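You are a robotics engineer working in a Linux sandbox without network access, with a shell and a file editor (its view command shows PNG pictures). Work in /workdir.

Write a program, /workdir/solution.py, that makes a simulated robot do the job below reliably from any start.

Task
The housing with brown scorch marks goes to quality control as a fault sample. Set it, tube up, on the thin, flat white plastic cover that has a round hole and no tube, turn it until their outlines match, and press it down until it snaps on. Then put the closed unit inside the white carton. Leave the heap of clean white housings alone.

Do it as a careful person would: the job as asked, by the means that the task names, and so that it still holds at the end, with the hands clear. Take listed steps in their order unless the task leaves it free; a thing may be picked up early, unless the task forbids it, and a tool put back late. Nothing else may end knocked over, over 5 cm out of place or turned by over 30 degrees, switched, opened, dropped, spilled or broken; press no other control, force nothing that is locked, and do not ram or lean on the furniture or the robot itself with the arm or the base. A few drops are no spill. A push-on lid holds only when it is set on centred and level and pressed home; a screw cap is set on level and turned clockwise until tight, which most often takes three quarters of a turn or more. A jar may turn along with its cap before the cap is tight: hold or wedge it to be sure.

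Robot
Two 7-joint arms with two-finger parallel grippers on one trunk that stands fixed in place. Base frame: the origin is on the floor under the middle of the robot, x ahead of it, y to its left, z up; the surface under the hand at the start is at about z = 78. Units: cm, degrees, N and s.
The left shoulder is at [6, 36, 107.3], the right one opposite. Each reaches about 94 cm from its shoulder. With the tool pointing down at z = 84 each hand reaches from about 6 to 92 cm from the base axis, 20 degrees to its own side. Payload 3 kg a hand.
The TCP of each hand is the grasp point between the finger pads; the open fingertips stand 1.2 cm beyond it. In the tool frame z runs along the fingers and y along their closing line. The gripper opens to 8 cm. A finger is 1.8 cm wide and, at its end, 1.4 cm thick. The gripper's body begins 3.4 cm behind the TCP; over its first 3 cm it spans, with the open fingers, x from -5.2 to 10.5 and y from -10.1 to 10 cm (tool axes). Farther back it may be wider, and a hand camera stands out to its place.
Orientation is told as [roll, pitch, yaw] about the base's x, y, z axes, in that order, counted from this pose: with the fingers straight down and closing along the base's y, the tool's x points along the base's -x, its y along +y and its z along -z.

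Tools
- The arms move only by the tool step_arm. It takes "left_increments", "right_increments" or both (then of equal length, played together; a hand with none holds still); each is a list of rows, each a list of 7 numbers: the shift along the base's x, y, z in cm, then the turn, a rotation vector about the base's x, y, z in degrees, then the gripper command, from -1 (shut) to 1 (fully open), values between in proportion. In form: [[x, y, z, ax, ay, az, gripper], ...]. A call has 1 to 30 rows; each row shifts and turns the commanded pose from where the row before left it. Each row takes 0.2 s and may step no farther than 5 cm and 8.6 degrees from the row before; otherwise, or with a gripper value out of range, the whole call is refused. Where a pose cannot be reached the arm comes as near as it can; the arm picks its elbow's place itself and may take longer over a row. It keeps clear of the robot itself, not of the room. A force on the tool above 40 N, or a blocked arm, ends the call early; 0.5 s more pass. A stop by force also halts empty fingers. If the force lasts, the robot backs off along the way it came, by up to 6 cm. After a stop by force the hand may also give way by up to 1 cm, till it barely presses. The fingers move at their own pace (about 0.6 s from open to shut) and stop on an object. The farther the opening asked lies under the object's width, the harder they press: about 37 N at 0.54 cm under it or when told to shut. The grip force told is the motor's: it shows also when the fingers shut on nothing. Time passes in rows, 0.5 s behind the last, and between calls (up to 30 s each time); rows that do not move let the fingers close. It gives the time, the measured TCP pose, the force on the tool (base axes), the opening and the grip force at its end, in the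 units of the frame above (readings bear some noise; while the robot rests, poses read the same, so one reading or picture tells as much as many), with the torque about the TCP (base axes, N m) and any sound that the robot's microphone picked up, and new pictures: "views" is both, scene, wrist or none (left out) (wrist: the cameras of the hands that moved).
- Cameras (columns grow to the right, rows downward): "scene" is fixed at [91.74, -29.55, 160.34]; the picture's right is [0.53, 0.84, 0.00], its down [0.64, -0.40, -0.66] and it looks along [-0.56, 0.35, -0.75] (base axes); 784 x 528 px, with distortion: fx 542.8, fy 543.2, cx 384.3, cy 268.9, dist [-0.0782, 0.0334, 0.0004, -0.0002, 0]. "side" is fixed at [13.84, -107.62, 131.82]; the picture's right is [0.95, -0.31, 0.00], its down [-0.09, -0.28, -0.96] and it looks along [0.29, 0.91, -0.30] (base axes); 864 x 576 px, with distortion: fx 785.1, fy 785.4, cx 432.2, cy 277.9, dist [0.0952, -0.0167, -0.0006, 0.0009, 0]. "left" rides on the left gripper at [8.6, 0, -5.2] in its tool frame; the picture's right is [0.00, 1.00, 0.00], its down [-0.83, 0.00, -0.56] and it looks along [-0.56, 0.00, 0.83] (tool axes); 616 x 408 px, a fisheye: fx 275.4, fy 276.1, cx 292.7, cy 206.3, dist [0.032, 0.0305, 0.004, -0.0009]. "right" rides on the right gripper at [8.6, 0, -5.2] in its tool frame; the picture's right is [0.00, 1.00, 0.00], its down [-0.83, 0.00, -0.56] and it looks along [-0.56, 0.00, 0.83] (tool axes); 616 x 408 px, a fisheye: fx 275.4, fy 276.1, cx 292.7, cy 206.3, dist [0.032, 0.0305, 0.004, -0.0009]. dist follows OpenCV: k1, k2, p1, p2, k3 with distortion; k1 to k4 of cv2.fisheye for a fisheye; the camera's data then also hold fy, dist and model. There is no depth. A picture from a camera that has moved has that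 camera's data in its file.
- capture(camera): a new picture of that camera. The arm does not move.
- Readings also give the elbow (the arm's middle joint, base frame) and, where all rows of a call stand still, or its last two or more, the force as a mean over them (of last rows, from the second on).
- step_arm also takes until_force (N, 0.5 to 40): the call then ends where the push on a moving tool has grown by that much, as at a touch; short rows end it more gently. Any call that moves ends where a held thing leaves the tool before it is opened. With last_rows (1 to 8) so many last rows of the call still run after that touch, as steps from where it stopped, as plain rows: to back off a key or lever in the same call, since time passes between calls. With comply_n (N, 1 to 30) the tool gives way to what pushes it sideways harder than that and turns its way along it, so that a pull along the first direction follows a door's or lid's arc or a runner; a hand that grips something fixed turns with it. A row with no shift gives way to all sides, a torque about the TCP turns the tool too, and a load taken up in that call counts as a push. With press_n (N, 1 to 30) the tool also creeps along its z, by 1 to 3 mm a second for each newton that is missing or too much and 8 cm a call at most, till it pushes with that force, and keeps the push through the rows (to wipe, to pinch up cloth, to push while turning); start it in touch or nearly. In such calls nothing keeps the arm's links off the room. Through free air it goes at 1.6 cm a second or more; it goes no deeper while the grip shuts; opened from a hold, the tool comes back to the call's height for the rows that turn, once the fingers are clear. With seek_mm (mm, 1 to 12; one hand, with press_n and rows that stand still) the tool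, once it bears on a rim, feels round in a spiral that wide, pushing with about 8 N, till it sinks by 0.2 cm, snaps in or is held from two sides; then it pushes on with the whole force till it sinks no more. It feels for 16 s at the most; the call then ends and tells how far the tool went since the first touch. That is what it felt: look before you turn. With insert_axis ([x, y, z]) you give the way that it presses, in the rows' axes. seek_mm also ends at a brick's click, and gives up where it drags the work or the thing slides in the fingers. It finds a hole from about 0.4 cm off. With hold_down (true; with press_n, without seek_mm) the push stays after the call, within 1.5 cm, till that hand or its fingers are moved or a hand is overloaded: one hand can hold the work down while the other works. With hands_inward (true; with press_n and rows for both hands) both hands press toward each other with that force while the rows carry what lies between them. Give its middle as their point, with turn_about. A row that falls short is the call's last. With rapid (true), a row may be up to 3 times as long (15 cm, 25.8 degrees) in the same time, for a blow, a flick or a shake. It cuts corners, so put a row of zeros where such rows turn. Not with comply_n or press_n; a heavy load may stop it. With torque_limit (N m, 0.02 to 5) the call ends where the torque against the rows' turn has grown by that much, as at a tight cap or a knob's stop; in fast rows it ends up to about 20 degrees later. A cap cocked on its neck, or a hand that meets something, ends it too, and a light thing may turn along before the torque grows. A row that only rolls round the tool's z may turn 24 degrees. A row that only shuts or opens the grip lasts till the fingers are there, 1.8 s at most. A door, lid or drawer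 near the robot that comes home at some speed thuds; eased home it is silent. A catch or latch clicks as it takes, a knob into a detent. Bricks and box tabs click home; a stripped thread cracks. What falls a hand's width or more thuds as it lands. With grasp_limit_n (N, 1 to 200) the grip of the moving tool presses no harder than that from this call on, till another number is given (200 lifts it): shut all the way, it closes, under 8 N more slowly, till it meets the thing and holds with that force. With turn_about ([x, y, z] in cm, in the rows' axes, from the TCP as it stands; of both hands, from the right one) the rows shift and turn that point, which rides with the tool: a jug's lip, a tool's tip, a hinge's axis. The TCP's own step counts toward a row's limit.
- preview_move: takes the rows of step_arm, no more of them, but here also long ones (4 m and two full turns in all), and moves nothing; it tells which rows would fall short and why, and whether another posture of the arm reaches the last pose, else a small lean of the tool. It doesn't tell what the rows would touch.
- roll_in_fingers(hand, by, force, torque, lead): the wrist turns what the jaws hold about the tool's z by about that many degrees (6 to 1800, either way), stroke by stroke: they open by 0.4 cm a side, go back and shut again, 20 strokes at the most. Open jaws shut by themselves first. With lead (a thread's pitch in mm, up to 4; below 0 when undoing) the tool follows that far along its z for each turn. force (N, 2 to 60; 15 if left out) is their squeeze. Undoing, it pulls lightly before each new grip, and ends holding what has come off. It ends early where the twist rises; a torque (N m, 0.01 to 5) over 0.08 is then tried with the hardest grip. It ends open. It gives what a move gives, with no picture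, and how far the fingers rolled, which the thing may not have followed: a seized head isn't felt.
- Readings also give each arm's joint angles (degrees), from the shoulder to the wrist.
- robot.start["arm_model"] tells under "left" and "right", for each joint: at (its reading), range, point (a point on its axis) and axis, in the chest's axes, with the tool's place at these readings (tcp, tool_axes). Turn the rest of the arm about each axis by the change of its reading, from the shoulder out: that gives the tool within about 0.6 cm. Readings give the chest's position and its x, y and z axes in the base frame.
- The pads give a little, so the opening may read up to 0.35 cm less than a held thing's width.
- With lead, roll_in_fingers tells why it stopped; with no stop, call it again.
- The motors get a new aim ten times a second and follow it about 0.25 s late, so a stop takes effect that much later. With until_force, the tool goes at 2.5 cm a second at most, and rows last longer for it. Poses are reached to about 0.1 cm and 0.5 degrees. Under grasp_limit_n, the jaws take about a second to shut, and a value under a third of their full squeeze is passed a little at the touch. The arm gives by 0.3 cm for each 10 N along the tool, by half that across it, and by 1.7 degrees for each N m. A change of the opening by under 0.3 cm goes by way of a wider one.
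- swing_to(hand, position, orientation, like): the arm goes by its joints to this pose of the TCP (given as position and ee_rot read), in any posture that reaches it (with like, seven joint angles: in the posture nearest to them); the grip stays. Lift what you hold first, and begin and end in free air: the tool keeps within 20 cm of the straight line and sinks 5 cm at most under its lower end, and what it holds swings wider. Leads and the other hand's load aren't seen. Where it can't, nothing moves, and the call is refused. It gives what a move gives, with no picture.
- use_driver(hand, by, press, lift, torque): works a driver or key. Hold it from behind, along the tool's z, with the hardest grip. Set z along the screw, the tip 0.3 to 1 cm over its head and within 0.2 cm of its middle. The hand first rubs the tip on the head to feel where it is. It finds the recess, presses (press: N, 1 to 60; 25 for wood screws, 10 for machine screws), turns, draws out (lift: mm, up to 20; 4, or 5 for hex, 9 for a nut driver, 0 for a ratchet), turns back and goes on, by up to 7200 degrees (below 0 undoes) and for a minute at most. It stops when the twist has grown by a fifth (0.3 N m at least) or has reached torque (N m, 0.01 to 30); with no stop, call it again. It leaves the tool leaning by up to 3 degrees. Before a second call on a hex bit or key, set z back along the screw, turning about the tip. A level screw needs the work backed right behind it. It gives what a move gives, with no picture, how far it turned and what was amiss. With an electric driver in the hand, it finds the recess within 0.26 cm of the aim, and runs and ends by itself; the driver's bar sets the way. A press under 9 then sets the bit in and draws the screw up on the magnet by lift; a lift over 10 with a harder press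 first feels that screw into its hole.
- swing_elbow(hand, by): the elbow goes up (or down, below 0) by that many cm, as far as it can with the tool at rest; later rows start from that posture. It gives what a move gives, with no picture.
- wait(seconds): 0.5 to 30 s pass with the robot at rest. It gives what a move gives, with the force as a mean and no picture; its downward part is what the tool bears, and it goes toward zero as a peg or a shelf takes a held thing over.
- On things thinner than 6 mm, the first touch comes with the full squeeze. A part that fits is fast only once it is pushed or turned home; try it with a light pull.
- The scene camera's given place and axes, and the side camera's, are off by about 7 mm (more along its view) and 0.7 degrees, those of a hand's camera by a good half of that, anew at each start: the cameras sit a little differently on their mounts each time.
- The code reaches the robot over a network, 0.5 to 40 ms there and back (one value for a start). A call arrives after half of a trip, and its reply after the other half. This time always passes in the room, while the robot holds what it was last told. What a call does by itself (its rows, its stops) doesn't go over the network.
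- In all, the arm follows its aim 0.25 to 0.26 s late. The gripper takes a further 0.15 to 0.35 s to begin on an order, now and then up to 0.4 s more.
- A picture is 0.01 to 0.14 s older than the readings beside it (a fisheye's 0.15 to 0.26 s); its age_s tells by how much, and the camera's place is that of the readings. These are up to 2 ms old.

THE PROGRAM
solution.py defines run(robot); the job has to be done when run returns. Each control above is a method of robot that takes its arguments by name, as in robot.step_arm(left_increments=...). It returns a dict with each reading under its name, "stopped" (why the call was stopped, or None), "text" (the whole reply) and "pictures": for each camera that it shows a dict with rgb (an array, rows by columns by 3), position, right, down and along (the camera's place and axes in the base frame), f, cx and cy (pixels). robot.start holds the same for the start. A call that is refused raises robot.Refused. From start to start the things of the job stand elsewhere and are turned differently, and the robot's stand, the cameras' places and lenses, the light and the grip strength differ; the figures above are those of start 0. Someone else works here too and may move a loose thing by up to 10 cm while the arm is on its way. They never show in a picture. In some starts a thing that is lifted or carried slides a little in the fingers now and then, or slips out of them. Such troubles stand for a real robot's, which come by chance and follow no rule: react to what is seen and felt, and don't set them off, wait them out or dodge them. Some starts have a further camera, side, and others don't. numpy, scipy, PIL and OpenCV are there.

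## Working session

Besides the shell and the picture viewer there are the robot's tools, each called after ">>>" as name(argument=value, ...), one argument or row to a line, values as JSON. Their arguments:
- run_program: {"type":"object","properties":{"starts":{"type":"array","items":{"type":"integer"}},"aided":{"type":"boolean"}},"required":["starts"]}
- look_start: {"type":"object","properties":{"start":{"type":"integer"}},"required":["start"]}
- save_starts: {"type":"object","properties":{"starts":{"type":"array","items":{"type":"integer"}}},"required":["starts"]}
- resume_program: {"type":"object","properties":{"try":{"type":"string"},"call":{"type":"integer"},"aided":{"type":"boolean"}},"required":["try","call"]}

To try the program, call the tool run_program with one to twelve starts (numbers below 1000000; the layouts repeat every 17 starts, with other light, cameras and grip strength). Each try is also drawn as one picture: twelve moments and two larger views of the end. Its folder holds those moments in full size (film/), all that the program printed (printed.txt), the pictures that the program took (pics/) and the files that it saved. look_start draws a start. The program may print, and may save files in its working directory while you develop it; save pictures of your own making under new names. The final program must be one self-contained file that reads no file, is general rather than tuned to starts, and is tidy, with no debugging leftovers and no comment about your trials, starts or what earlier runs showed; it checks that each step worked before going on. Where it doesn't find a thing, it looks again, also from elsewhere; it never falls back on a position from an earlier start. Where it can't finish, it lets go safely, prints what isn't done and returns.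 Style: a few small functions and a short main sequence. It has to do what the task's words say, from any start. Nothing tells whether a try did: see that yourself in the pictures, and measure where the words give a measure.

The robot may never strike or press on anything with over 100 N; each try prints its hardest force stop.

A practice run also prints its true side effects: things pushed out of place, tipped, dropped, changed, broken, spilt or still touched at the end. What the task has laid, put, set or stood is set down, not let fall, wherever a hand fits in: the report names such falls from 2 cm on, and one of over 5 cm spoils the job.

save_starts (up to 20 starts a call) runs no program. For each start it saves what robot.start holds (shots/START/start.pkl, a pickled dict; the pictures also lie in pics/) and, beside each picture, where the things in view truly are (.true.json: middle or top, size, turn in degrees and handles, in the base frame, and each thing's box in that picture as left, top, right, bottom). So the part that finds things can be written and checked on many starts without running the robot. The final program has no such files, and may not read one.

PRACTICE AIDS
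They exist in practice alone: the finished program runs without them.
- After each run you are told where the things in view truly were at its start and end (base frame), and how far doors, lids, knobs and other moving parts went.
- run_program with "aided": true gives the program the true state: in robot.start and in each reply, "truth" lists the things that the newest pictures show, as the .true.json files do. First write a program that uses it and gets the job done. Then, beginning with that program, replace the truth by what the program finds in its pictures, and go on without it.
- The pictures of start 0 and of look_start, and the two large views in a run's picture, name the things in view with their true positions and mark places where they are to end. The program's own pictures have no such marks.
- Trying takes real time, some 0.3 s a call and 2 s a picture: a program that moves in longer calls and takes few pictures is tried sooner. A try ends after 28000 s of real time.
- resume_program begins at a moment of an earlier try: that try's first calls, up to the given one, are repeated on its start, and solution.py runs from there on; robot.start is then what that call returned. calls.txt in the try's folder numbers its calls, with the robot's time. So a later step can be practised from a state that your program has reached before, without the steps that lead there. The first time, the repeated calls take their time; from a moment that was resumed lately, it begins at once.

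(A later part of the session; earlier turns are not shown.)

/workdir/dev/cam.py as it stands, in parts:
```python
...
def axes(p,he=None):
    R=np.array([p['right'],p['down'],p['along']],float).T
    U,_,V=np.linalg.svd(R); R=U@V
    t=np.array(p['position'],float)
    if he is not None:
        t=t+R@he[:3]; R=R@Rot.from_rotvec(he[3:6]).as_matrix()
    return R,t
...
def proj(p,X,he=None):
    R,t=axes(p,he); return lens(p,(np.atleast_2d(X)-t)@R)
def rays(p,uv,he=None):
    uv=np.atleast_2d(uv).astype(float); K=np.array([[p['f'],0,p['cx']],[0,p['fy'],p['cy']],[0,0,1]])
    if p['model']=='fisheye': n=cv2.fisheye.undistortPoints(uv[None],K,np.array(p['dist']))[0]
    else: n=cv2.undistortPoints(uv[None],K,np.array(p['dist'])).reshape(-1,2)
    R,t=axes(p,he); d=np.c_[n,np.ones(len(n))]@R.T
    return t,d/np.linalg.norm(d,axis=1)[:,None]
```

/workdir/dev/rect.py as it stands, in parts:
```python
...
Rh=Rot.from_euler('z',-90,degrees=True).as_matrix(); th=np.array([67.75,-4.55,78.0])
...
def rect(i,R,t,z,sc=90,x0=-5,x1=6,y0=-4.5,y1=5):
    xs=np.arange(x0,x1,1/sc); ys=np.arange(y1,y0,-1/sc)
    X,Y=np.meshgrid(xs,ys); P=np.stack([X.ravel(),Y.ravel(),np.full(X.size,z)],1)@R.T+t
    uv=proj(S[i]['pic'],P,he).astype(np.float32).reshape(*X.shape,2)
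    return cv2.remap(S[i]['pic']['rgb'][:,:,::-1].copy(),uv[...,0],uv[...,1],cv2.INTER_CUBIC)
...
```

>>> run_program(
  starts=[0,1,2,3,4,5,6,7,8],
  aided=true,
)

```text
start 0: the program ran to its end; ended at 17 s after 18 calls; force stops 0; side effects: none; picture: runs/007_start0/film.png
truly, at the start (base frame, cm): plastic cover middle [53.3, -19.9, 78.9], turned 12.0 degrees; white carton middle [50.3, 16.2, 82.6], turned -9.0 degrees; carton top flap middle [51.9, 28.0, 89.7], turned to -6.0 degrees (shut 90.0, open -6.0); pin dish middle [75.0, 10.0, 78.7], turned -90.0 degrees; scorched housing middle [68.0, -5.3, 79.7], turned -90.0 degrees; carton side flap middle [35.2, 7.6, 82.1], turned to 14.0 degrees (shut 90.0, open 14.0); carton end flap middle [35.9, 17.6, 79.1], turned to 11.0 degrees (shut 90.0, open 12.0); plastic housing middle [86.8, 14.9, 79.7], turned -81.0 degrees; plastic housing middle [89.9, 23.2, 80.2], turned -56.0 degrees; plastic housing middle [92.5, 14.2, 81.8], turned 3.0 degrees; plastic housing middle [90.5, 6.5, 79.7], turned 30.0 degrees; bench scale tare button middle [75.4, 45.5, 79.9], slid to -0.0 (shut 0.0, open 0.2); plastic housing middle [92.3, 29.5, 79.7], turned -150.0 degrees
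truly, at the end (base frame, cm): plastic cover middle [53.3, -19.9, 78.9], turned 12.0 degrees; white carton middle [50.3, 16.2, 82.6], turned -9.0 degrees; scorched housing middle [68.0, -5.3, 79.7], turned -90.0 degrees; pin dish middle [75.0, 10.0, 78.7], turned -90.0 degrees; carton top flap middle [51.9, 28.0, 89.7], turned to -6.0 degrees (shut 90.0, open -6.0); plastic housing middle [90.5, 6.5, 79.7], turned 30.0 degrees; steel pin middle [91.7, -10.3, 78.2], turned -20.0 degrees; plastic housing middle [86.8, 14.9, 79.7], turned -81.0 degrees; plastic housing middle [92.5, 14.2, 81.8], turned 3.0 degrees; press ram middle [102.9, -7.0, 101.8], slid to -0.0 (shut -0.1, open 4.7); plastic housing middle [98.1, 6.8, 79.7], turned -70.0 degrees; plastic housing middle [89.9, 23.2, 80.2], turned -56.0 degrees; carton side flap middle [35.2, 7.6, 82.1], turned to 14.0 degrees (shut 90.0, open 14.0); plastic housing middle [95.5, 20.0, 79.9], turned 123.0 degrees; plastic housing middle [101.0, 13.3, 80.0], turned 159.0 degrees; carton end flap middle [35.9, 17.6, 79.1], turned to 11.0 degrees (shut 90.0, open 12.0)
truly, parts that move: carton top flap turns from 90 (shut) to -6 (open) degrees: -6 at the start, -6 to -6 on the way, -6 at the end; carton side flap turns from 90 (shut) to 14 (open) degrees: 14 at the start, 14 to 14 on the way, 14 at the end; carton end flap turns from 90 (shut) to 12 (open) degrees: 11 at the start, 11 to 11 on the way, 11 at the end; bench scale tare button slides from 0 (shut) to 2 (open) mm: -0 at the start, -0 to -0 on the way, -0 at the end; press ram slides from -1 (shut) to 47 (open) mm: -0 at the start, -0 to -0 on the way, -0 at the end
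[6.1, 8.5, 2.6, 93.2, 3.1, 99.8, 8.6] [7.9, 23.8, 7.6, 72.4, 2.6, 105.1, 15.4]

start 1: the program ran to its end; ended at 18 s after 18 calls; force stops 0; side effects: none; picture: runs/007_start1/film.png
truly, at the start (base frame, cm): plastic cover middle [67.6, -22.6, 78.9], turned 130.0 degrees; white carton middle [52.3, 45.9, 82.6], turned -67.0 degrees; carton top flap middle [63.2, 50.7, 89.7], turned to -6.0 degrees (shut 90.0, open -6.0); scorched housing middle [68.0, -0.3, 79.7], turned -90.0 degrees; carton side flap middle [37.1, 54.3, 82.1], turned to 14.0 degrees (shut 90.0, open 14.0)
truly, at the end (base frame, cm): plastic cover middle [67.6, -22.6, 78.9], turned 130.0 degrees; white carton middle [52.3, 45.9, 82.6], turned -67.0 degrees; scorched housing middle [68.0, -0.3, 79.7], turned -90.0 degrees; pin dish middle [75.0, 15.0, 78.7], turned -90.0 degrees; steel pin middle [91.1, 2.2, 78.2], turned -155.0 degrees; steel pin middle [91.4, -0.5, 78.2], turned -130.0 degrees; plastic housing middle [90.5, 11.5, 79.7], turned 30.0 degrees; steel pin middle [91.7, -5.3, 78.2], turned -20.0 degrees; steel pin middle [92.2, 5.3, 78.2], turned -110.0 degrees; steel pin middle [93.0, -3.6, 78.2], turned -80.0 degrees; steel pin middle [93.8, -0.6, 78.2], turned -85.0 degrees; steel pin middle [93.9, 2.5, 78.2], turned -80.0 degrees; steel pin middle [94.3, 0.9, 78.2], turned -80.0 degrees; steel pin middle [94.5, 0.4, 78.2], turned -95.0 degrees; steel pin middle [94.6, 1.9, 78.2], turned -92.0 degrees; steel pin middle [94.8, 3.8, 78.2], turned -30.0 degrees
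truly, parts that move: carton top flap turns from 90 (shut) to -6 (open) degrees: -6 at the start, -6 to -6 on the way, -6 at the end; carton side flap turns from 90 (shut) to 14 (open) degrees: 14 at the start, 14 to 14 on the way, 14 at the end; press ram slides from -1 (shut) to 47 (open) mm: -0 at the start, -0 to -0 on the way, -0 at the end
[3.7, 8.5, 5.0, 93.2, 2.6, 100.1, 8.8] [9.6, 24.3, 5.5, 71.0, 3.3, 105.9, 15.4]

start 2: the program ran to its end; ended at 17 s after 18 calls; force stops 0; side effects: none; picture: runs/007_start2/film.png
truly, at the start (base frame, cm): plastic cover middle [70.2, -38.9, 78.9], turned -100.0 degrees; white carton middle [53.0, 33.0, 82.6], turned 9.0 degrees; carton top flap middle [51.0, 44.7, 89.7], turned to -6.0 degrees (shut 90.0, open -6.0); carton side flap middle [41.2, 20.3, 82.1], turned to 14.0 degrees (shut 90.0, open 14.0); pin dish middle [75.0, 15.0, 78.7], turned -90.0 degrees; carton end flap middle [38.9, 30.1, 79.1], turned to 11.0 degrees (shut 90.0, open 12.0); scorched housing middle [68.0, -0.3, 79.7], turned -90.0 degrees; plastic housing middle [86.8, 19.9, 79.7], turned -81.0 degrees; plastic housing middle [89.9, 28.2, 80.2], turned -56.0 degrees
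truly, at the end (base frame, cm): plastic cover middle [70.2, -38.9, 78.9], turned -100.0 degrees; white carton middle [53.0, 33.0, 82.6], turned 9.0 degrees; scorched housing middle [68.0, -0.3, 79.7], turned -90.0 degrees; pin dish middle [75.0, 15.0, 78.7], turned -90.0 degrees; plastic housing middle [90.5, 11.5, 79.7], turned 30.0 degrees; steel pin middle [91.7, -5.3, 78.2], turned -20.0 degrees; plastic housing middle [86.8, 19.9, 79.7], turned -81.0 degrees; carton top flap middle [51.0, 44.7, 89.7], turned to -6.0 degrees (shut 90.0, open -6.0); plastic housing middle [92.5, 19.2, 81.8], turned 3.0 degrees; press ram middle [102.9, -2.0, 101.8], slid to -0.0 (shut -0.1, open 4.7); plastic housing middle [98.1, 11.8, 79.7], turned -70.0 degrees; carton side flap middle [41.2, 20.3, 82.1], turned to 14.0 degrees (shut 90.0, open 14.0); plastic housing middle [89.9, 28.2, 80.2], turned -56.0 degrees; plastic housing middle [95.5, 25.0, 79.9], turned 123.0 degrees; plastic housing middle [101.0, 18.4, 80.0], turned 159.0 degrees; carton end flap middle [38.9, 30.1, 79.1], turned to 11.0 degrees (shut 90.0, open 12.0)
truly, parts that move: carton top flap turns from 90 (shut) to -6 (open) degrees: -6 at the start, -6 to -6 on the way, -6 at the end; carton side flap turns from 90 (shut) to 14 (open) degrees: 14 at the start, 14 to 14 on the way, 14 at the end; carton end flap turns from 90 (shut) to 12 (open) degrees: 11 at the start, 11 to 11 on the way, 11 at the end; press ram slides from -1 (shut) to 47 (open) mm: -0 at the start, -0 to -0 on the way, -0 at the end
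[5.9, 8.7, 2.8, 93.5, 3.0, 99.4, 8.5] [8.9, 24.9, 6.5, 70.6, 2.9, 105.9, 15.6]

start 3: the program ran to its end; ended at 19 s after 18 calls; force stops 0; side effects: none; picture: runs/007_start3/film.png
truly, at the start (base frame, cm): plastic cover middle [78.6, -14.5, 78.9], turned 19.0 degrees; white carton middle [59.8, 22.2, 82.6], turned -90.0 degrees; carton top flap middle [71.7, 22.4, 89.7], turned to -6.0 degrees (shut 90.0, open -6.0); carton side flap middle [49.0, 35.9, 82.1], turned to 14.0 degrees (shut 90.0, open 14.0); carton end flap middle [59.0, 36.6, 79.1], turned to 11.0 degrees (shut 90.0, open 12.0); bench scale tare button middle [70.4, 40.5, 79.9], slid to -0.0 (shut 0.0, open 0.2); steel pin middle [68.4, 7.6, 78.6], turned 57.0 degrees; steel pin middle [69.6, 7.6, 78.6], turned 13.0 degrees; steel pin middle [69.7, 6.9, 78.9], turned 166.0 degrees; steel pin middle [71.2, 7.2, 78.8], turned -13.0 degrees; steel pin middle [71.3, 7.3, 78.6], turned -118.0 degrees; steel pin middle [68.7, 6.1, 78.6], turned -159.0 degrees; plastic housing middle [84.9, 18.2, 80.2], turned -56.0 degrees; steel pin middle [70.4, 6.5, 78.6], turned -163.0 degrees; steel pin middle [68.3, 5.6, 78.6], turned -131.0 degrees; steel pin middle [69.9, 5.4, 78.8], turned 151.0 degrees
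truly, at the end (base frame, cm): plastic cover middle [78.6, -14.5, 78.9], turned 19.0 degrees; white carton middle [59.8, 22.2, 82.6], turned -90.0 degrees; scorched housing middle [63.0, -10.3, 79.7], turned -90.0 degrees; steel pin middle [68.4, 2.8, 78.6], turned 7.0 degrees; steel pin middle [69.3, 2.3, 78.6], turned 179.0 degrees; steel pin middle [68.8, 2.9, 78.6], turned 2.0 degrees; steel pin middle [69.8, 2.8, 78.6], turned 10.0 degrees; steel pin middle [71.5, 2.1, 78.8], turned 38.0 degrees; steel pin middle [70.1, 3.2, 78.6], turned -160.0 degrees; steel pin middle [70.3, 3.9, 78.9], turned -6.0 degrees; steel pin middle [68.6, 4.7, 78.6], turned 87.0 degrees; steel pin middle [71.7, 3.9, 78.8], turned 41.0 degrees; steel pin middle [69.9, 4.8, 78.6], turned 32.0 degrees; steel pin middle [68.3, 5.6, 78.6], turned -131.0 degrees; steel pin middle [71.4, 4.4, 78.6], turned -12.0 degrees; pin dish middle [70.0, 5.0, 78.7], turned -90.0 degrees
truly, parts that move: carton top flap turns from 90 (shut) to -6 (open) degrees: -6 at the start, -6 to -6 on the way, -6 at the end; carton side flap turns from 90 (shut) to 14 (open) degrees: 14 at the start, 14 to 14 on the way, 14 at the end; carton end flap turns from 90 (shut) to 12 (open) degrees: 11 at the start, 11 to 11 on the way, 11 at the end; bench scale tare button slides from 0 (shut) to 2 (open) mm: -0 at the start, -0 to -0 on the way, -0 at the end; press ram slides from -1 (shut) to 47 (open) mm: -0 at the start, -0 to -0 on the way, -0 at the end
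[6.2, 8.7, 2.5, 93.3, 2.9, 99.6, 8.7] [8.1, 24.5, 6.7, 70.9, 2.9, 106.0, 15.2]

start 4: the program ran to its end; ended at 17 s after 18 calls; force stops 0; side effects: none; picture: runs/007_start4/film.png
truly, at the start (base frame, cm): plastic cover middle [78.8, -26.5, 78.9], turned -122.0 degrees; white carton middle [51.9, 18.1, 82.6], turned 167.0 degrees; carton top flap middle [49.4, 6.5, 89.7], turned to -6.0 degrees (shut 90.0, open -6.0); carton side flap middle [67.6, 25.6, 82.1], turned to 14.0 degrees (shut 90.0, open 14.0); carton end flap middle [66.1, 15.6, 79.1], turned to 11.0 degrees (shut 90.0, open 12.0); pin dish middle [75.0, 10.0, 78.7], turned -90.0 degrees; scorched housing middle [68.0, -5.3, 79.7], turned -90.0 degrees; plastic housing middle [86.8, 14.9, 79.7], turned -81.0 degrees; plastic housing middle [89.9, 23.2, 80.2], turned -56.0 degrees; plastic housing middle [92.5, 14.2, 81.8], turned 3.0 degrees; plastic housing middle [90.5, 6.5, 79.7], turned 30.0 degrees; bench scale tare button middle [75.4, 45.5, 79.9], slid to -0.0 (shut 0.0, open 0.2)
truly, at the end (base frame, cm): plastic cover middle [78.8, -26.5, 78.9], turned -122.0 degrees; white carton middle [51.9, 18.1, 82.6], turned 167.0 degrees; scorched housing middle [68.0, -5.3, 79.7], turned -90.0 degrees; pin dish middle [75.0, 10.0, 78.7], turned -90.0 degrees; carton top flap middle [49.4, 6.5, 89.7], turned to -6.0 degrees (shut 90.0, open -6.0); carton end flap middle [66.1, 15.6, 79.1], turned to 11.0 degrees (shut 90.0, open 12.0); steel pin middle [91.1, -2.8, 78.2], turned -155.0 degrees; steel pin middle [91.4, -5.5, 78.2], turned -130.0 degrees; plastic housing middle [90.5, 6.5, 79.7], turned 30.0 degrees; steel pin middle [91.7, -10.3, 78.2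], turned -20.0 degrees; steel pin middle [92.2, 0.3, 78.2], turned -110.0 degrees; plastic housing middle [86.8, 14.9, 79.7], turned -81.0 degrees; steel pin middle [95.5, -6.6, 78.2], turned -160.0 degrees; carton side flap middle [67.6, 25.6, 82.1], turned to 14.0 degrees (shut 90.0, open 14.0); plastic housing middle [92.5, 14.2, 81.8], turned 3.0 degrees; press ram middle [102.9, -7.0, 101.8], slid to -0.0 (shut -0.1, open 4.7)
truly, parts that move: carton top flap turns from 90 (shut) to -6 (open) degrees: -6 at the start, -6 to -6 on the way, -6 at the end; carton side flap turns from 90 (shut) to 14 (open) degrees: 14 at the start, 14 to 14 on the way, 14 at the end; carton end flap turns from 90 (shut) to 12 (open) degrees: 11 at the start, 11 to 11 on the way, 11 at the end; bench scale tare button slides from 0 (shut) to 2 (open) mm: -0 at the start, -0 to -0 on the way, -0 at the end; press ram slides from -1 (shut) to 47 (open) mm: -0 at the start, -0 to -0 on the way, -0 at the end
[7.0, 8.9, 1.6, 93.0, 3.2, 99.9, 8.5] [9.3, 24.3, 5.7, 71.1, 3.3, 106.0, 15.0]

start 5: the program ran to its end; ended at 16 s after 18 calls; force stops 0; side effects: none; picture: runs/007_start5/film.png
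truly, at the start (base frame, cm): plastic cover middle [54.2, -23.2, 78.9], turned -22.0 degrees; white carton middle [52.1, 21.7, 82.6], turned 1.0 degrees; carton top flap middle [51.6, 33.6, 89.7], turned to -6.0 degrees (shut 90.0, open -6.0); steel pin middle [73.4, 12.6, 78.6], turned 57.0 degrees; bench scale tare button middle [75.4, 45.5, 79.9], slid to -0.0 (shut 0.0, open 0.2); steel pin middle [74.6, 12.6, 78.6], turned 13.0 degrees; steel pin middle [74.7, 11.9, 78.9], turned 166.0 degrees; steel pin middle [73.7, 11.1, 78.6], turned -159.0 degrees; carton end flap middle [37.7, 20.6, 79.1], turned to 11.0 degrees (shut 90.0, open 12.0); steel pin middle [73.3, 10.6, 78.6], turned -131.0 degrees; steel pin middle [76.2, 12.2, 78.8], turned -13.0 degrees; steel pin middle [75.4, 11.5, 78.6], turned -163.0 degrees; steel pin middle [76.3, 12.3, 78.6], turned -118.0 degrees; steel pin middle [74.9, 10.4, 78.8], turned 151.0 degrees; steel pin middle [73.6, 9.7, 78.6], turned 87.0 degrees; carton side flap middle [38.7, 10.6, 82.1], turned to 14.0 degrees (shut 90.0, open 14.0)
truly, at the end (base frame, cm): plastic cover middle [54.2, -23.2, 78.9], turned -22.0 degrees; white carton middle [52.1, 21.7, 82.6], turned 1.0 degrees; scorched housing middle [68.0, -5.3, 79.7], turned -90.0 degrees; steel pin middle [73.4, 7.8, 78.6], turned 7.0 degrees; steel pin middle [74.3, 7.3, 78.6], turned 179.0 degrees; steel pin middle [73.8, 7.9, 78.6], turned 2.0 degrees; steel pin middle [74.8, 7.8, 78.6], turned 10.0 degrees; steel pin middle [76.5, 7.1, 78.8], turned 38.0 degrees; steel pin middle [75.1, 8.2, 78.6], turned -160.0 degrees; steel pin middle [76.5, 7.5, 78.6], turned 137.0 degrees; steel pin middle [75.3, 8.9, 78.9], turned -6.0 degrees; steel pin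 middle [73.6, 9.7, 78.6], turned 87.0 degrees; steel pin middle [76.6, 8.2, 78.6], turned 130.0 degrees; steel pin middle [76.7, 8.9, 78.8], turned 41.0 degrees; steel pin middle [73.3, 10.6, 78.6], turned -131.0 degrees; steel pin middle [76.4, 9.4, 78.6], turned -12.0 degrees
truly, parts that move: carton top flap turns from 90 (shut) to -6 (open) degrees: -6 at the start, -6 to -6 on the way, -6 at the end; bench scale tare button slides from 0 (shut) to 2 (open) mm: -0 at the start, -0 to -0 on the way, -0 at the end; carton end flap turns from 90 (shut) to 12 (open) degrees: 11 at the start, 11 to 11 on the way, 11 at the end; carton side flap turns from 90 (shut) to 14 (open) degrees: 14 at the start, 14 to 14 on the way, 14 at the end; press ram slides from -1 (shut) to 47 (open) mm: -0 at the start, -0 to -0 on the way, -0 at the end
[5.8, 8.4, 2.9, 93.6, 2.8, 99.5, 8.8] [11.2, 24.4, 3.3, 71.0, 4.1, 105.8, 14.6]

start 6: the program ran to its end; ended at 16 s after 18 calls; force stops 0; side effects: none; picture: runs/007_start6/film.png
truly, at the start (base frame, cm): plastic cover middle [62.8, -22.4, 78.9], turned 177.0 degrees; white carton middle [48.7, 44.1, 82.6], turned -53.0 degrees; carton top flap middle [58.1, 51.5, 89.7], turned to -6.0 degrees (shut 90.0, open -6.0); scorched housing middle [63.0, -0.3, 79.7], turned -90.0 degrees; bench scale tare button middle [70.4, 50.5, 79.9], slid to -0.0 (shut 0.0, open 0.2); carton side flap middle [31.9, 48.3, 82.1], turned to 14.0 degrees (shut 90.0, open 14.0); press ram middle [97.9, -2.0, 101.8], slid to -0.0 (shut -0.1, open 4.7); carton end flap middle [39.4, 55.1, 79.1], turned to 11.0 degrees (shut 90.0, open 12.0); black pawl middle [83.6, -36.7, 78.6], turned -159.0 degrees
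truly, at the end (base frame, cm): plastic cover middle [62.8, -22.4, 78.9], turned 177.0 degrees; white carton middle [48.7, 44.1, 82.6], turned -53.0 degrees; scorched housing middle [63.0, -0.3, 79.7], turned -90.0 degrees; pin dish middle [70.0, 15.0, 78.7], turned -90.0 degrees; plastic housing middle [85.5, 11.5, 79.7], turned 30.0 degrees; steel pin middle [86.7, -5.3, 78.2], turned -20.0 degrees; steel pin middle [87.2, 5.3, 78.2], turned -110.0 degrees; steel pin middle [88.0, -3.6, 78.2], turned -80.0 degrees; steel pin middle [88.9, 2.5, 78.2], turned -80.0 degrees; steel pin middle [89.3, 0.9, 78.2], turned -80.0 degrees; steel pin middle [89.5, 0.4, 78.2], turned -95.0 degrees; steel pin middle [89.6, 1.9, 78.2], turned -92.0 degrees; steel pin middle [89.8, 3.8, 78.2], turned -30.0 degrees; plastic housing middle [81.8, 19.9, 79.7], turned -81.0 degrees; steel pin middle [90.5, -1.6, 78.2], turned -160.0 degrees; plastic housing middle [87.5, 19.2, 81.8], turned 3.0 degrees
truly, parts that move: carton top flap turns from 90 (shut) to -6 (open) degrees: -6 at the start, -6 to -6 on the way, -6 at the end; bench scale tare button slides from 0 (shut) to 2 (open) mm: -0 at the start, -0 to -0 on the way, -0 at the end; carton side flap turns from 90 (shut) to 14 (open) degrees: 14 at the start, 14 to 14 on the way, 14 at the end; press ram slides from -1 (shut) to 47 (open) mm: -0 at the start, -0 to -0 on the way, -0 at the end; carton end flap turns from 90 (shut) to 12 (open) degrees: 11 at the start, 11 to 11 on the way, 11 at the end
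[4.4, 8.7, 4.5, 93.3, 2.7, 99.7, 8.6] [12.1, 24.0, 2.0, 71.5, 4.5, 105.6, 14.3]

start 7: the program ran to its end; ended at 17 s after 18 calls; force stops 0; side effects: none; picture: runs/007_start7/film.png
truly, at the start (base frame, cm): plastic cover middle [70.0, -18.3, 78.9], turned -107.0 degrees; white carton middle [48.3, 24.2, 82.6], turned 15.0 degrees; carton top flap middle [44.9, 35.6, 89.7], turned to -6.0 degrees (shut 90.0, open -6.0); scorched housing middle [63.0, -0.3, 79.7], turned -90.0 degrees; carton side flap middle [38.0, 10.1, 82.1], turned to 14.0 degrees (shut 90.0, open 14.0); black pawl middle [83.6, -36.7, 78.6], turned -159.0 degrees; carton end flap middle [34.6, 19.6, 79.1], turned to 11.0 degrees (shut 90.0, open 12.0); black pawl middle [83.5, -37.9, 78.4], turned -79.0 degrees; black pawl middle [82.8, -39.3, 78.2], turned -14.0 degrees; black pawl middle [85.0, -37.0, 78.6], turned 66.0 degrees; black pawl middle [84.3, -39.1, 78.6], turned -135.0 degrees; steel pin middle [68.4, 17.6, 78.6], turned 57.0 degrees; black pawl middle [84.0, -40.5, 78.8], turned -120.0 degrees; steel pin middle [68.7, 16.1, 78.6], turned -159.0 degrees; steel pin middle [68.3, 15.6, 78.6], turned -131.0 degrees; steel pin middle [69.7, 16.9, 78.9], turned 166.0 degrees
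truly, at the end (base frame, cm): plastic cover middle [70.0, -18.3, 78.9], turned -107.0 degrees; white carton middle [48.3, 24.2, 82.6], turned 15.0 degrees; scorched housing middle [63.0, -0.3, 79.7], turned -90.0 degrees; steel pin middle [68.4, 12.8, 78.6], turned 7.0 degrees; steel pin middle [69.3, 12.3, 78.6], turned 179.0 degrees; steel pin middle [68.8, 12.9, 78.6], turned 2.0 degrees; steel pin middle [69.8, 12.8, 78.6], turned 10.0 degrees; steel pin middle [71.5, 12.1, 78.8], turned 38.0 degrees; steel pin middle [70.1, 13.2, 78.6], turned -160.0 degrees; steel pin middle [70.3, 13.9, 78.9], turned -6.0 degrees; steel pin middle [68.6, 14.7, 78.6], turned 87.0 degrees; steel pin middle [71.6, 13.2, 78.6], turned 130.0 degrees; steel pin middle [71.7, 13.9, 78.8], turned 41.0 degrees; steel pin middle [69.9, 14.8, 78.6], turned 32.0 degrees; steel pin middle [68.3, 15.6, 78.6], turned -131.0 degrees; steel pin middle [71.4, 14.4, 78.6], turned -12.0 degrees
truly, parts that move: carton top flap turns from 90 (shut) to -6 (open) degrees: -6 at the start, -6 to -6 on the way, -6 at the end; carton side flap turns from 90 (shut) to 14 (open) degrees: 14 at the start, 14 to 14 on the way, 14 at the end; carton end flap turns from 90 (shut) to 12 (open) degrees: 11 at the start, 11 to 11 on the way, 11 at the end
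[4.9, 8.5, 3.8, 93.3, 2.8, 99.7, 8.5] [9.8, 23.7, 5.0, 72.0, 3.5, 105.2, 15.1]

start 8: the program ran to its end; ended at 20 s after 18 calls; force stops 0; side effects: none; picture: runs/007_start8/film.png
truly, at the start (base frame, cm): plastic cover middle [60.4, -39.9, 78.9], turned 173.0 degrees; white carton middle [54.8, 29.4, 82.6], turned 36.0 degrees; carton side flap middle [50.1, 12.6, 82.1], turned to 14.0 degrees (shut 90.0, open 14.0); steel pin middle [73.4, 12.6, 78.6], turned 57.0 degrees; steel pin middle [74.7, 11.9, 78.9], turned 166.0 degrees; steel pin middle [73.7, 11.1, 78.6], turned -159.0 degrees; steel pin middle [73.3, 10.6, 78.6], turned -131.0 degrees; steel pin middle [74.9, 10.4, 78.8], turned 151.0 degrees; steel pin middle [73.6, 9.7, 78.6], turned 87.0 degrees; steel pin middle [76.2, 12.2, 78.8], turned -13.0 degrees; steel pin middle [75.0, 10.6, 78.6], turned -146.0 degrees; steel pin middle [75.4, 11.5, 78.6], turned -163.0 degrees; steel pin middle [75.3, 8.9, 78.9], turned -6.0 degrees; steel pin middle [74.9, 9.8, 78.6], turned 32.0 degrees; steel pin middle [73.4, 7.8, 78.6], turned 7.0 degrees; steel pin middle [76.3, 12.3, 78.6], turned -118.0 degrees
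truly, at the end (base frame, cm): plastic cover middle [60.4, -39.9, 78.9], turned 173.0 degrees; white carton middle [54.8, 29.4, 82.6], turned 36.0 degrees; scorched housing middle [68.0, -5.3, 79.7], turned -90.0 degrees; steel pin middle [73.4, 7.8, 78.6], turned 7.0 degrees; steel pin middle [74.3, 7.3, 78.6], turned 179.0 degrees; steel pin middle [73.8, 7.9, 78.6], turned 2.0 degrees; steel pin middle [74.8, 7.8, 78.6], turned 10.0 degrees; steel pin middle [76.5, 7.1, 78.8], turned 38.0 degrees; steel pin middle [75.1, 8.2, 78.6], turned -160.0 degrees; steel pin middle [75.3, 8.9, 78.9], turned -6.0 degrees; steel pin middle [73.6, 9.7, 78.6], turned 87.0 degrees; steel pin middle [76.6, 8.2, 78.6], turned 130.0 degrees; steel pin middle [76.7, 8.9, 78.8], turned 41.0 degrees; steel pin middle [74.9, 9.8, 78.6], turned 32.0 degrees; steel pin middle [73.3, 10.6, 78.6], turned -131.0 degrees; steel pin middle [76.4, 9.4, 78.6], turned -12.0 degrees
truly, parts that move: carton side flap turns from 90 (shut) to 14 (open) degrees: 14 at the start, 14 to 14 on the way, 14 at the end; carton top flap turns from 90 (shut) to -6 (open) degrees: -6 at the start, -6 to -6 on the way, -6 at the end; carton end flap turns from 90 (shut) to 12 (open) degrees: 11 at the start, 11 to 11 on the way, 11 at the end; bench scale tare button slides from 0 (shut) to 2 (open) mm: -0 at the start, -0 to -0 on the way, -0 at the end; press ram slides from -1 (shut) to 47 (open) mm: -0 at the start, -0 to -0 on the way, -0 at the end
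[7.5, 8.5, 1.0, 93.6, 3.3, 99.4, 8.6] [7.9, 24.0, 7.4, 71.6, 2.9, 105.6, 15.5]
```

```bash
cd /workdir; python3 -c "
import pickle,cv2,numpy as np
rows=[]
for s in (1,3,4,8):
    S=pickle.load(open(f'runs/007_start{s}/shots.pkl','rb'))
    d={x['tag']:x['pic']['rgb'][:,:,::-1] for x in S}
    rows.append(np.hstack([d['survey_right'],d['survey_left'],d['housing_0_0']]))
cv2.imwrite('/tmp/a.png',np.vstack(rows))
"
```

```text
(no output)
```

View /tmp/a.png

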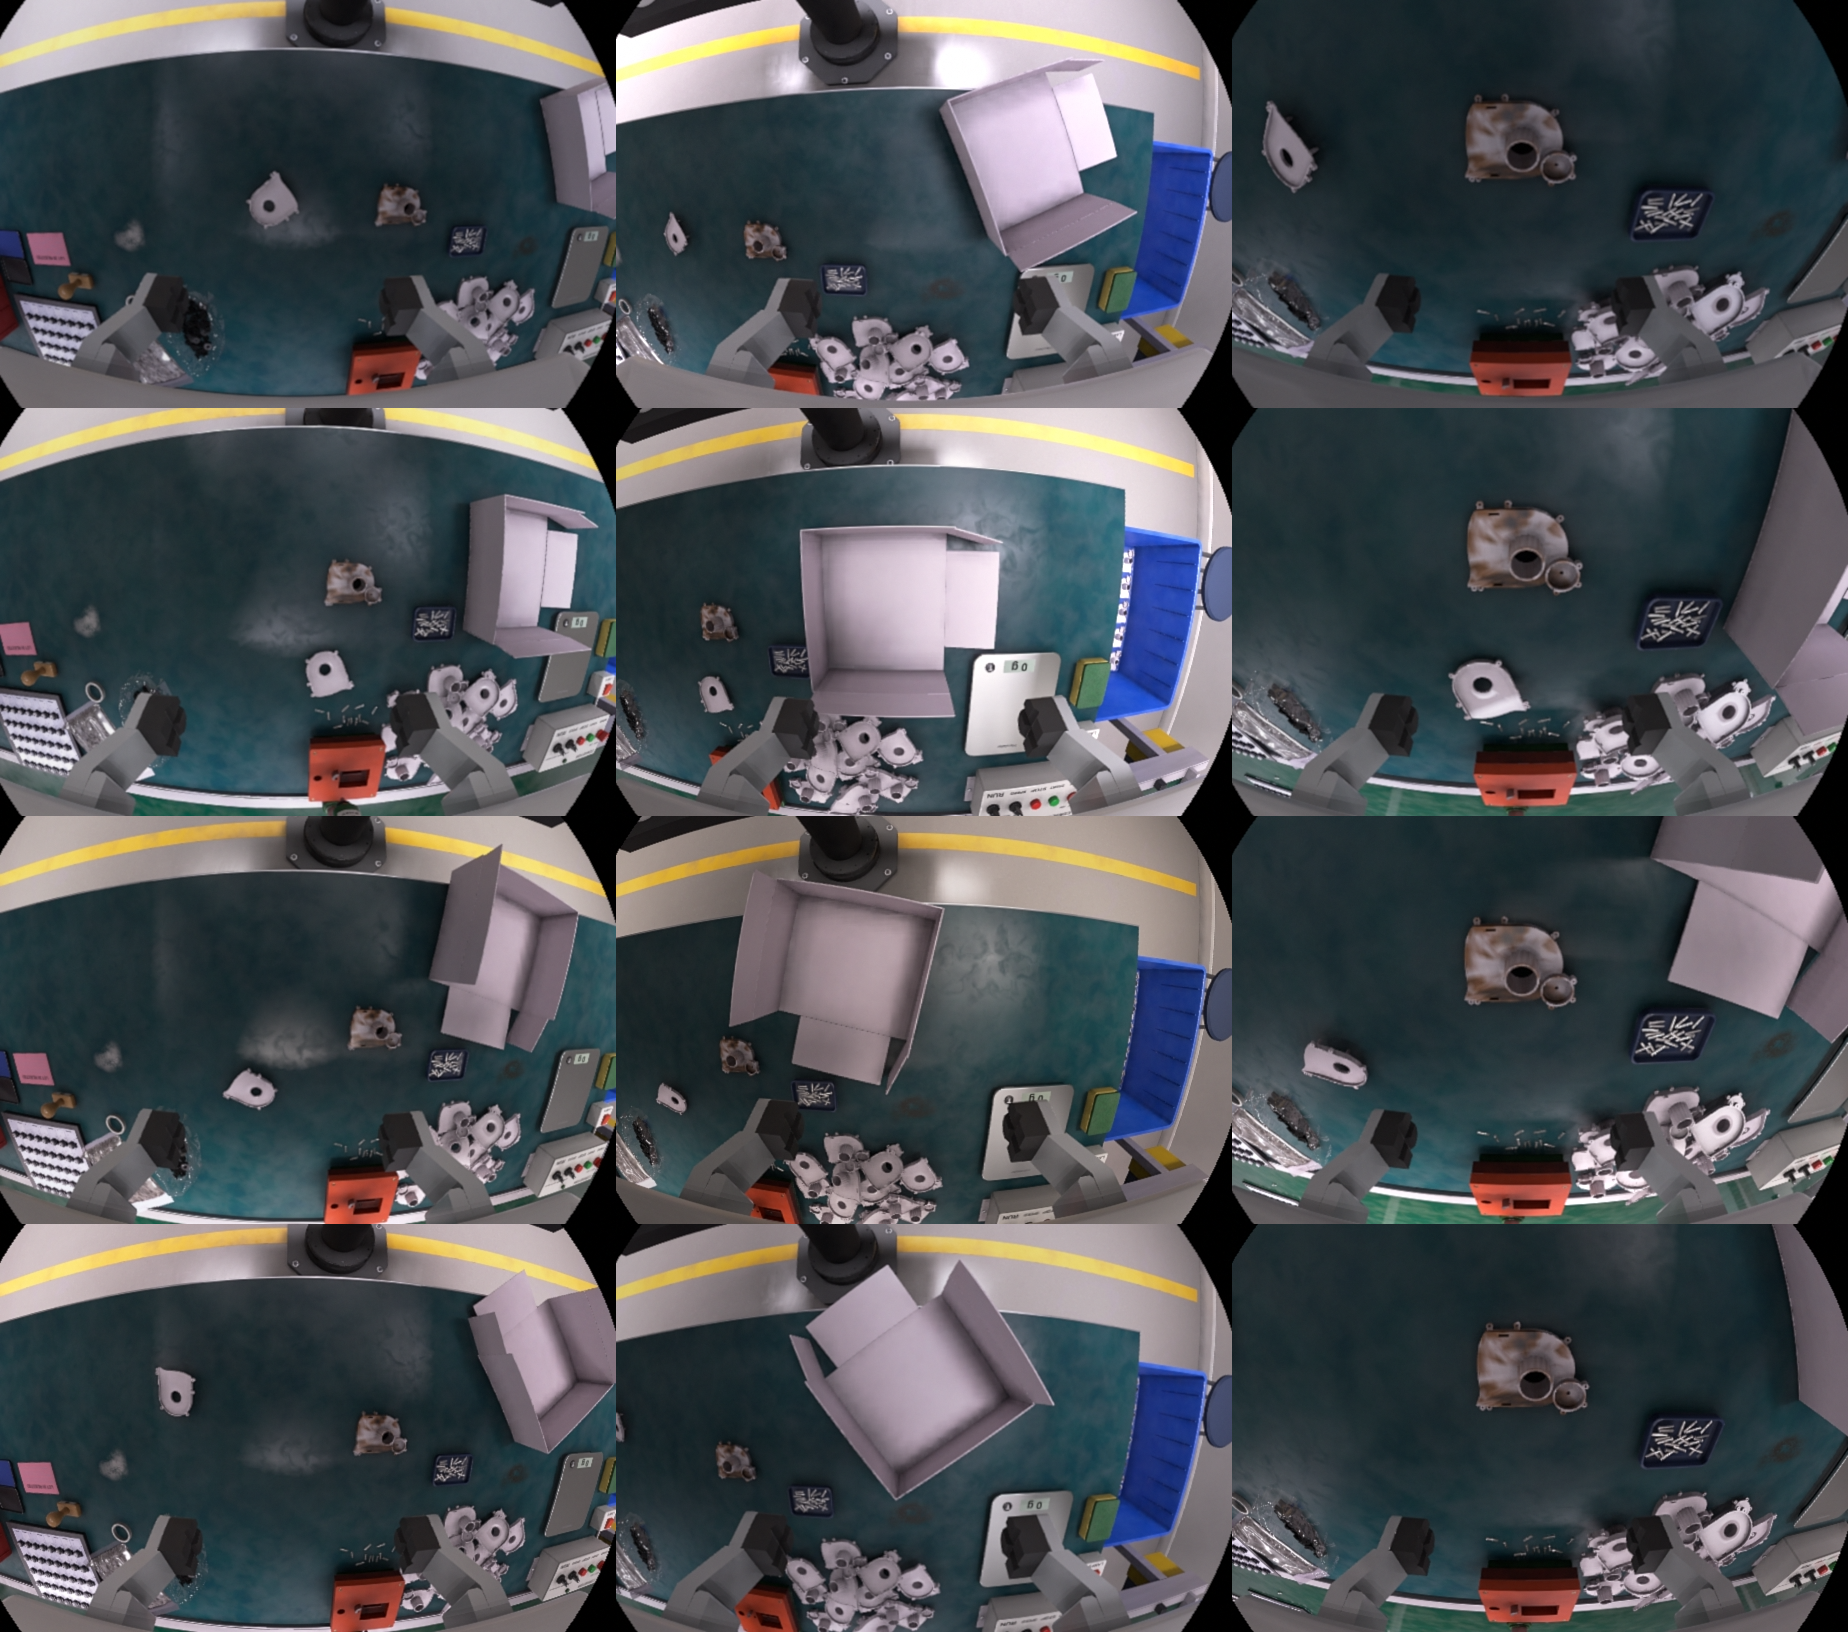

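```bash
cd /workdir; cat > dev/fitmodel.py <<'EOF'
"""Offline: measure free 3D curves (open ends, hole, heights) from the many views of start 0."""
import sys; sys.path.insert(0,'dev')
from rect import *
from scipy import ndimage as ni
from scipy.optimize import least_squares
o=np.array([.46,.245,0]); tc2=tc+Rc@o; th2=th+Rh@o
def rectz(i,R,t,z): return rect(i,R,t,z,sc=60,x0=-5,x1=6,y0=-4.5,y1=4.5)
def edge(i,R,t,P,N,k=5):
    pic=S[i]['pic']; g=ni.gaussian_filter(pic['rgb'][...,0].astype(float),.6)
    uv=proj(pic,P@R.T+t,he); Tn=np.cross([0,0,1],N)
    tv=proj(pic,(P+.05*Tn)@R.T+t,he)-uv; nv=proj(pic,(P+.05*N)@R.T+t,he)-uv
    n=np.c_[tv[:,1],-tv[:,0]]; n/=np.linalg.norm(n,axis=1)[:,None]; n*=np.sign((n*nv).sum(1))[:,None]
    s=np.arange(-k,k+.01,.1); q=uv[:,None]+s[None,:,None]*n[:,None]
    v=ni.map_coordinates(g,[q[...,1],q[...,0]],order=3); d=-np.gradient(v,axis=1)*10
    j=d.argmax(1); return uv+s[j][:,None]*n,n,d.max(1)
def solve(views,R,t,P0,N,label,sel=None):
    out=[]
    for p,nn in zip(P0,N):
        x=np.zeros(2)
        for it in range(3):
            P=(p+x[0]*nn+[0,0,x[1]])[None]; ob=[]
            for i in views:
                cam=(axes(S[i]['pic'],he)[1]-t)@R-P[0]; e=cam@nn/cam[2]
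                if sel and not sel(e): continue
                ob.append((i,*edge(i,R,t,P,nn[None],k=6-1.5*it)))
            ob=[b for b in ob if b[3][0]>3]
            if len(ob)<3: break
            f=lambda x:np.array([((proj(S[i]['pic'],(p+x[0]*nn+[0,0,x[1]])@R.T+t,he)-u)*n).sum() for i,u,n,_ in ob])
            r=least_squares(f,x,loss='soft_l1',f_scale=.3); x=r.x
        P=p+x[0]*nn+[0,0,x[1]]; out.append(P)
        print(label,P.round(2),'r',np.hypot(*P[:2]).round(2),len(ob),np.abs(r.fun).mean().round(2))
cv=[i for i in range(19) if i not in (2,5,12,16)]; hv=[i for i in range(19,38)]
end=np.array([(4.85,2.92),(4.60,2.48),(4.43,1.98),(4.37,1.42),(4.42,.64),(4.45,0),(4.41,-.8),(4.3,-1.58),(4.1,-2.25),(3.82,-2.86)])
E=np.c_[end,np.full(len(end),-.1)]; NX=np.tile([1.,0,0],(len(E),1))
solve(cv,Rc,tc2,E,NX,'cover end')
a=np.radians([100,150,180,210,260]); U=np.c_[np.cos(a),np.sin(a),0*a]
solve(cv,Rc,tc2,U*3.2,U,'cover rim')
a=np.radians(np.arange(0,360,60)); V=np.c_[np.cos(a),np.sin(a),0*a]
solve(cv,Rc,tc2,V*1.0+[0,0,-.6],-V,'cover hole',lambda e:e<.15)
solve(hv,Rh,th2,E+[0,0,.7],NX,'hous end top',lambda e:e<.1)
a=np.radians([90,190,210,245,270]); U=np.c_[np.cos(a),np.sin(a),0*a]
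solve(hv,Rh,th2,U*3.2+[0,0,.75],U,'hous top',lambda e:e<.05)
solve(hv,Rh,th2,V*1.08+[0,0,3.4],-V,'tube in')
solve(hv,Rh,th2,V*1.23+[0,0,3.4],V,'tube out')
EOF
python3 dev/fitmodel.py
python3 - <<'EOF'
import sys; sys.path.insert(0,'/workdir/dev')
from rect import *
o=np.array([.46,.245,0]); tc2=tc+Rc@o
# legs of the cover, table plane in the cover frame
print('cover origin',tc2,'normal in part frame',Rc[2])
def tri(obs):
    A=np.zeros((3,3));b=np.zeros(3)
    for i,(X,Y) in obs:
        t,d=rays(S[i]['pic'],[(X+.5)/1.6-.5+158,(Y+.5)/1.6-.5+81],he); M=np.eye(3)-np.outer(d[0],d[0]); A+=M;b+=M@t
    return np.linalg.solve(A,b)
t=[]
for i in (5,12,16,21,24,31,35,2):
    im=S[i]['pic']['rgb'][126:286,183:403,::-1]; t.append(cv2.resize((255*(im/255.)**.6).astype(np.uint8),None,fx=2,fy=2,interpolation=cv2.INTER_CUBIC)[::-1,::-1])
cv2.imwrite('/tmp/a.png',np.vstack([np.hstack(t[:4]),np.hstack(t[4:])]))
EOF
```

```text
cover end [ 4.85  2.92 -0.06] r 5.66 15 0.27
cover end [ 4.64  2.48 -0.11] r 5.26 15 0.42
cover end [ 4.48  1.98 -0.15] r 4.9 15 0.22
cover end [ 4.44  1.42 -0.18] r 4.67 15 0.17
cover end [ 4.48  0.64 -0.16] r 4.52 15 0.15
cover end [ 4.49  0.   -0.16] r 4.49 15 0.22
cover end [ 4.45 -0.8  -0.17] r 4.52 15 0.24
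cover end [ 4.34 -1.58 -0.22] r 4.62 15 0.29
cover end [ 4.18 -2.25 -0.25] r 4.75 15 0.36
cover end [ 3.91 -2.86 -0.28] r 4.85 15 0.39
cover rim [-0.55  3.14  0.04] r 3.19 15 0.19
cover rim [-2.77  1.6   0.02] r 3.2 15 0.2
cover rim [-3.2   0.    0.02] r 3.2 15 0.17
cover rim [-2.78 -1.6  -0.  ] r 3.21 15 0.3
cover rim [-0.57 -3.25 -0.25] r 3.3 15 1.29
cover hole [ 1.06  0.   -0.44] r 1.06 10 0.29
cover hole [ 0.52  0.9  -0.49] r 1.04 7 0.21
cover hole [-0.54  0.93 -0.41] r 1.08 8 0.17
cover hole [-1.08  0.   -0.45] r 1.08 6 0.1
cover hole [-0.53 -0.92 -0.46] r 1.07 9 0.16
cover hole [ 0.53 -0.92 -0.44] r 1.06 8 0.23
hous end top [4.84 2.92 0.63] r 5.65 15 0.25
hous end top [4.66 2.48 0.76] r 5.28 14 0.6
hous end top [4.47 1.98 0.85] r 4.89 14 0.31
hous end top [4.5  1.42 0.61] r 4.72 13 0.78
hous end top [4.47 0.64 0.86] r 4.51 14 0.27
hous end top [4.48 0.   0.85] r 4.48 14 0.21
hous end top [ 4.43 -0.8   0.83] r 4.5 14 0.81
hous end top [ 4.32 -1.58  0.86] r 4.6 14 0.39
hous end top [ 4.17 -2.25  0.88] r 4.73 14 0.22
hous end top [ 3.93 -2.86  0.67] r 4.86 14 1.13
hous top [0.   3.15 0.96] r 3.15 14 0.72
hous top [-3.16 -0.56  0.84] r 3.21 11 0.4
hous top [-2.76 -1.59  0.89] r 3.19 10 0.18
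hous top [-1.34 -2.88  0.95] r 3.17 11 0.77
hous top [-0.   -3.14  1.05] r 3.14 11 0.69
tube in [1.06 0.   3.48] r 1.06 19 0.26
tube in [0.54 0.93 3.48] r 1.07 19 0.29
tube in [-0.54  0.94  3.47] r 1.08 19 0.26
tube in [-1.08  0.    3.47] r 1.08 19 0.15
tube in [-0.54 -0.93  3.47] r 1.07 19 0.25
tube in [ 0.53 -0.92  3.48] r 1.07 19 0.31
tube out [1.22 0.   3.48] r 1.22 19 0.25
tube out [0.62 1.07 3.47] r 1.24 19 0.61
tube out [-0.62  1.07  3.49] r 1.24 19 0.44
tube out [-1.24  0.    3.49] r 1.24 18 0.46
tube out [-0.62 -1.07  3.49] r 1.23 19 0.49
tube out [ 0.61 -1.06  3.48] r 1.23 16 0.3
cover origin [ 52.35471233 -20.00594013  79.69314964] normal in part frame [ 0.16845737 -0.14527881  0.9749442 ]
```

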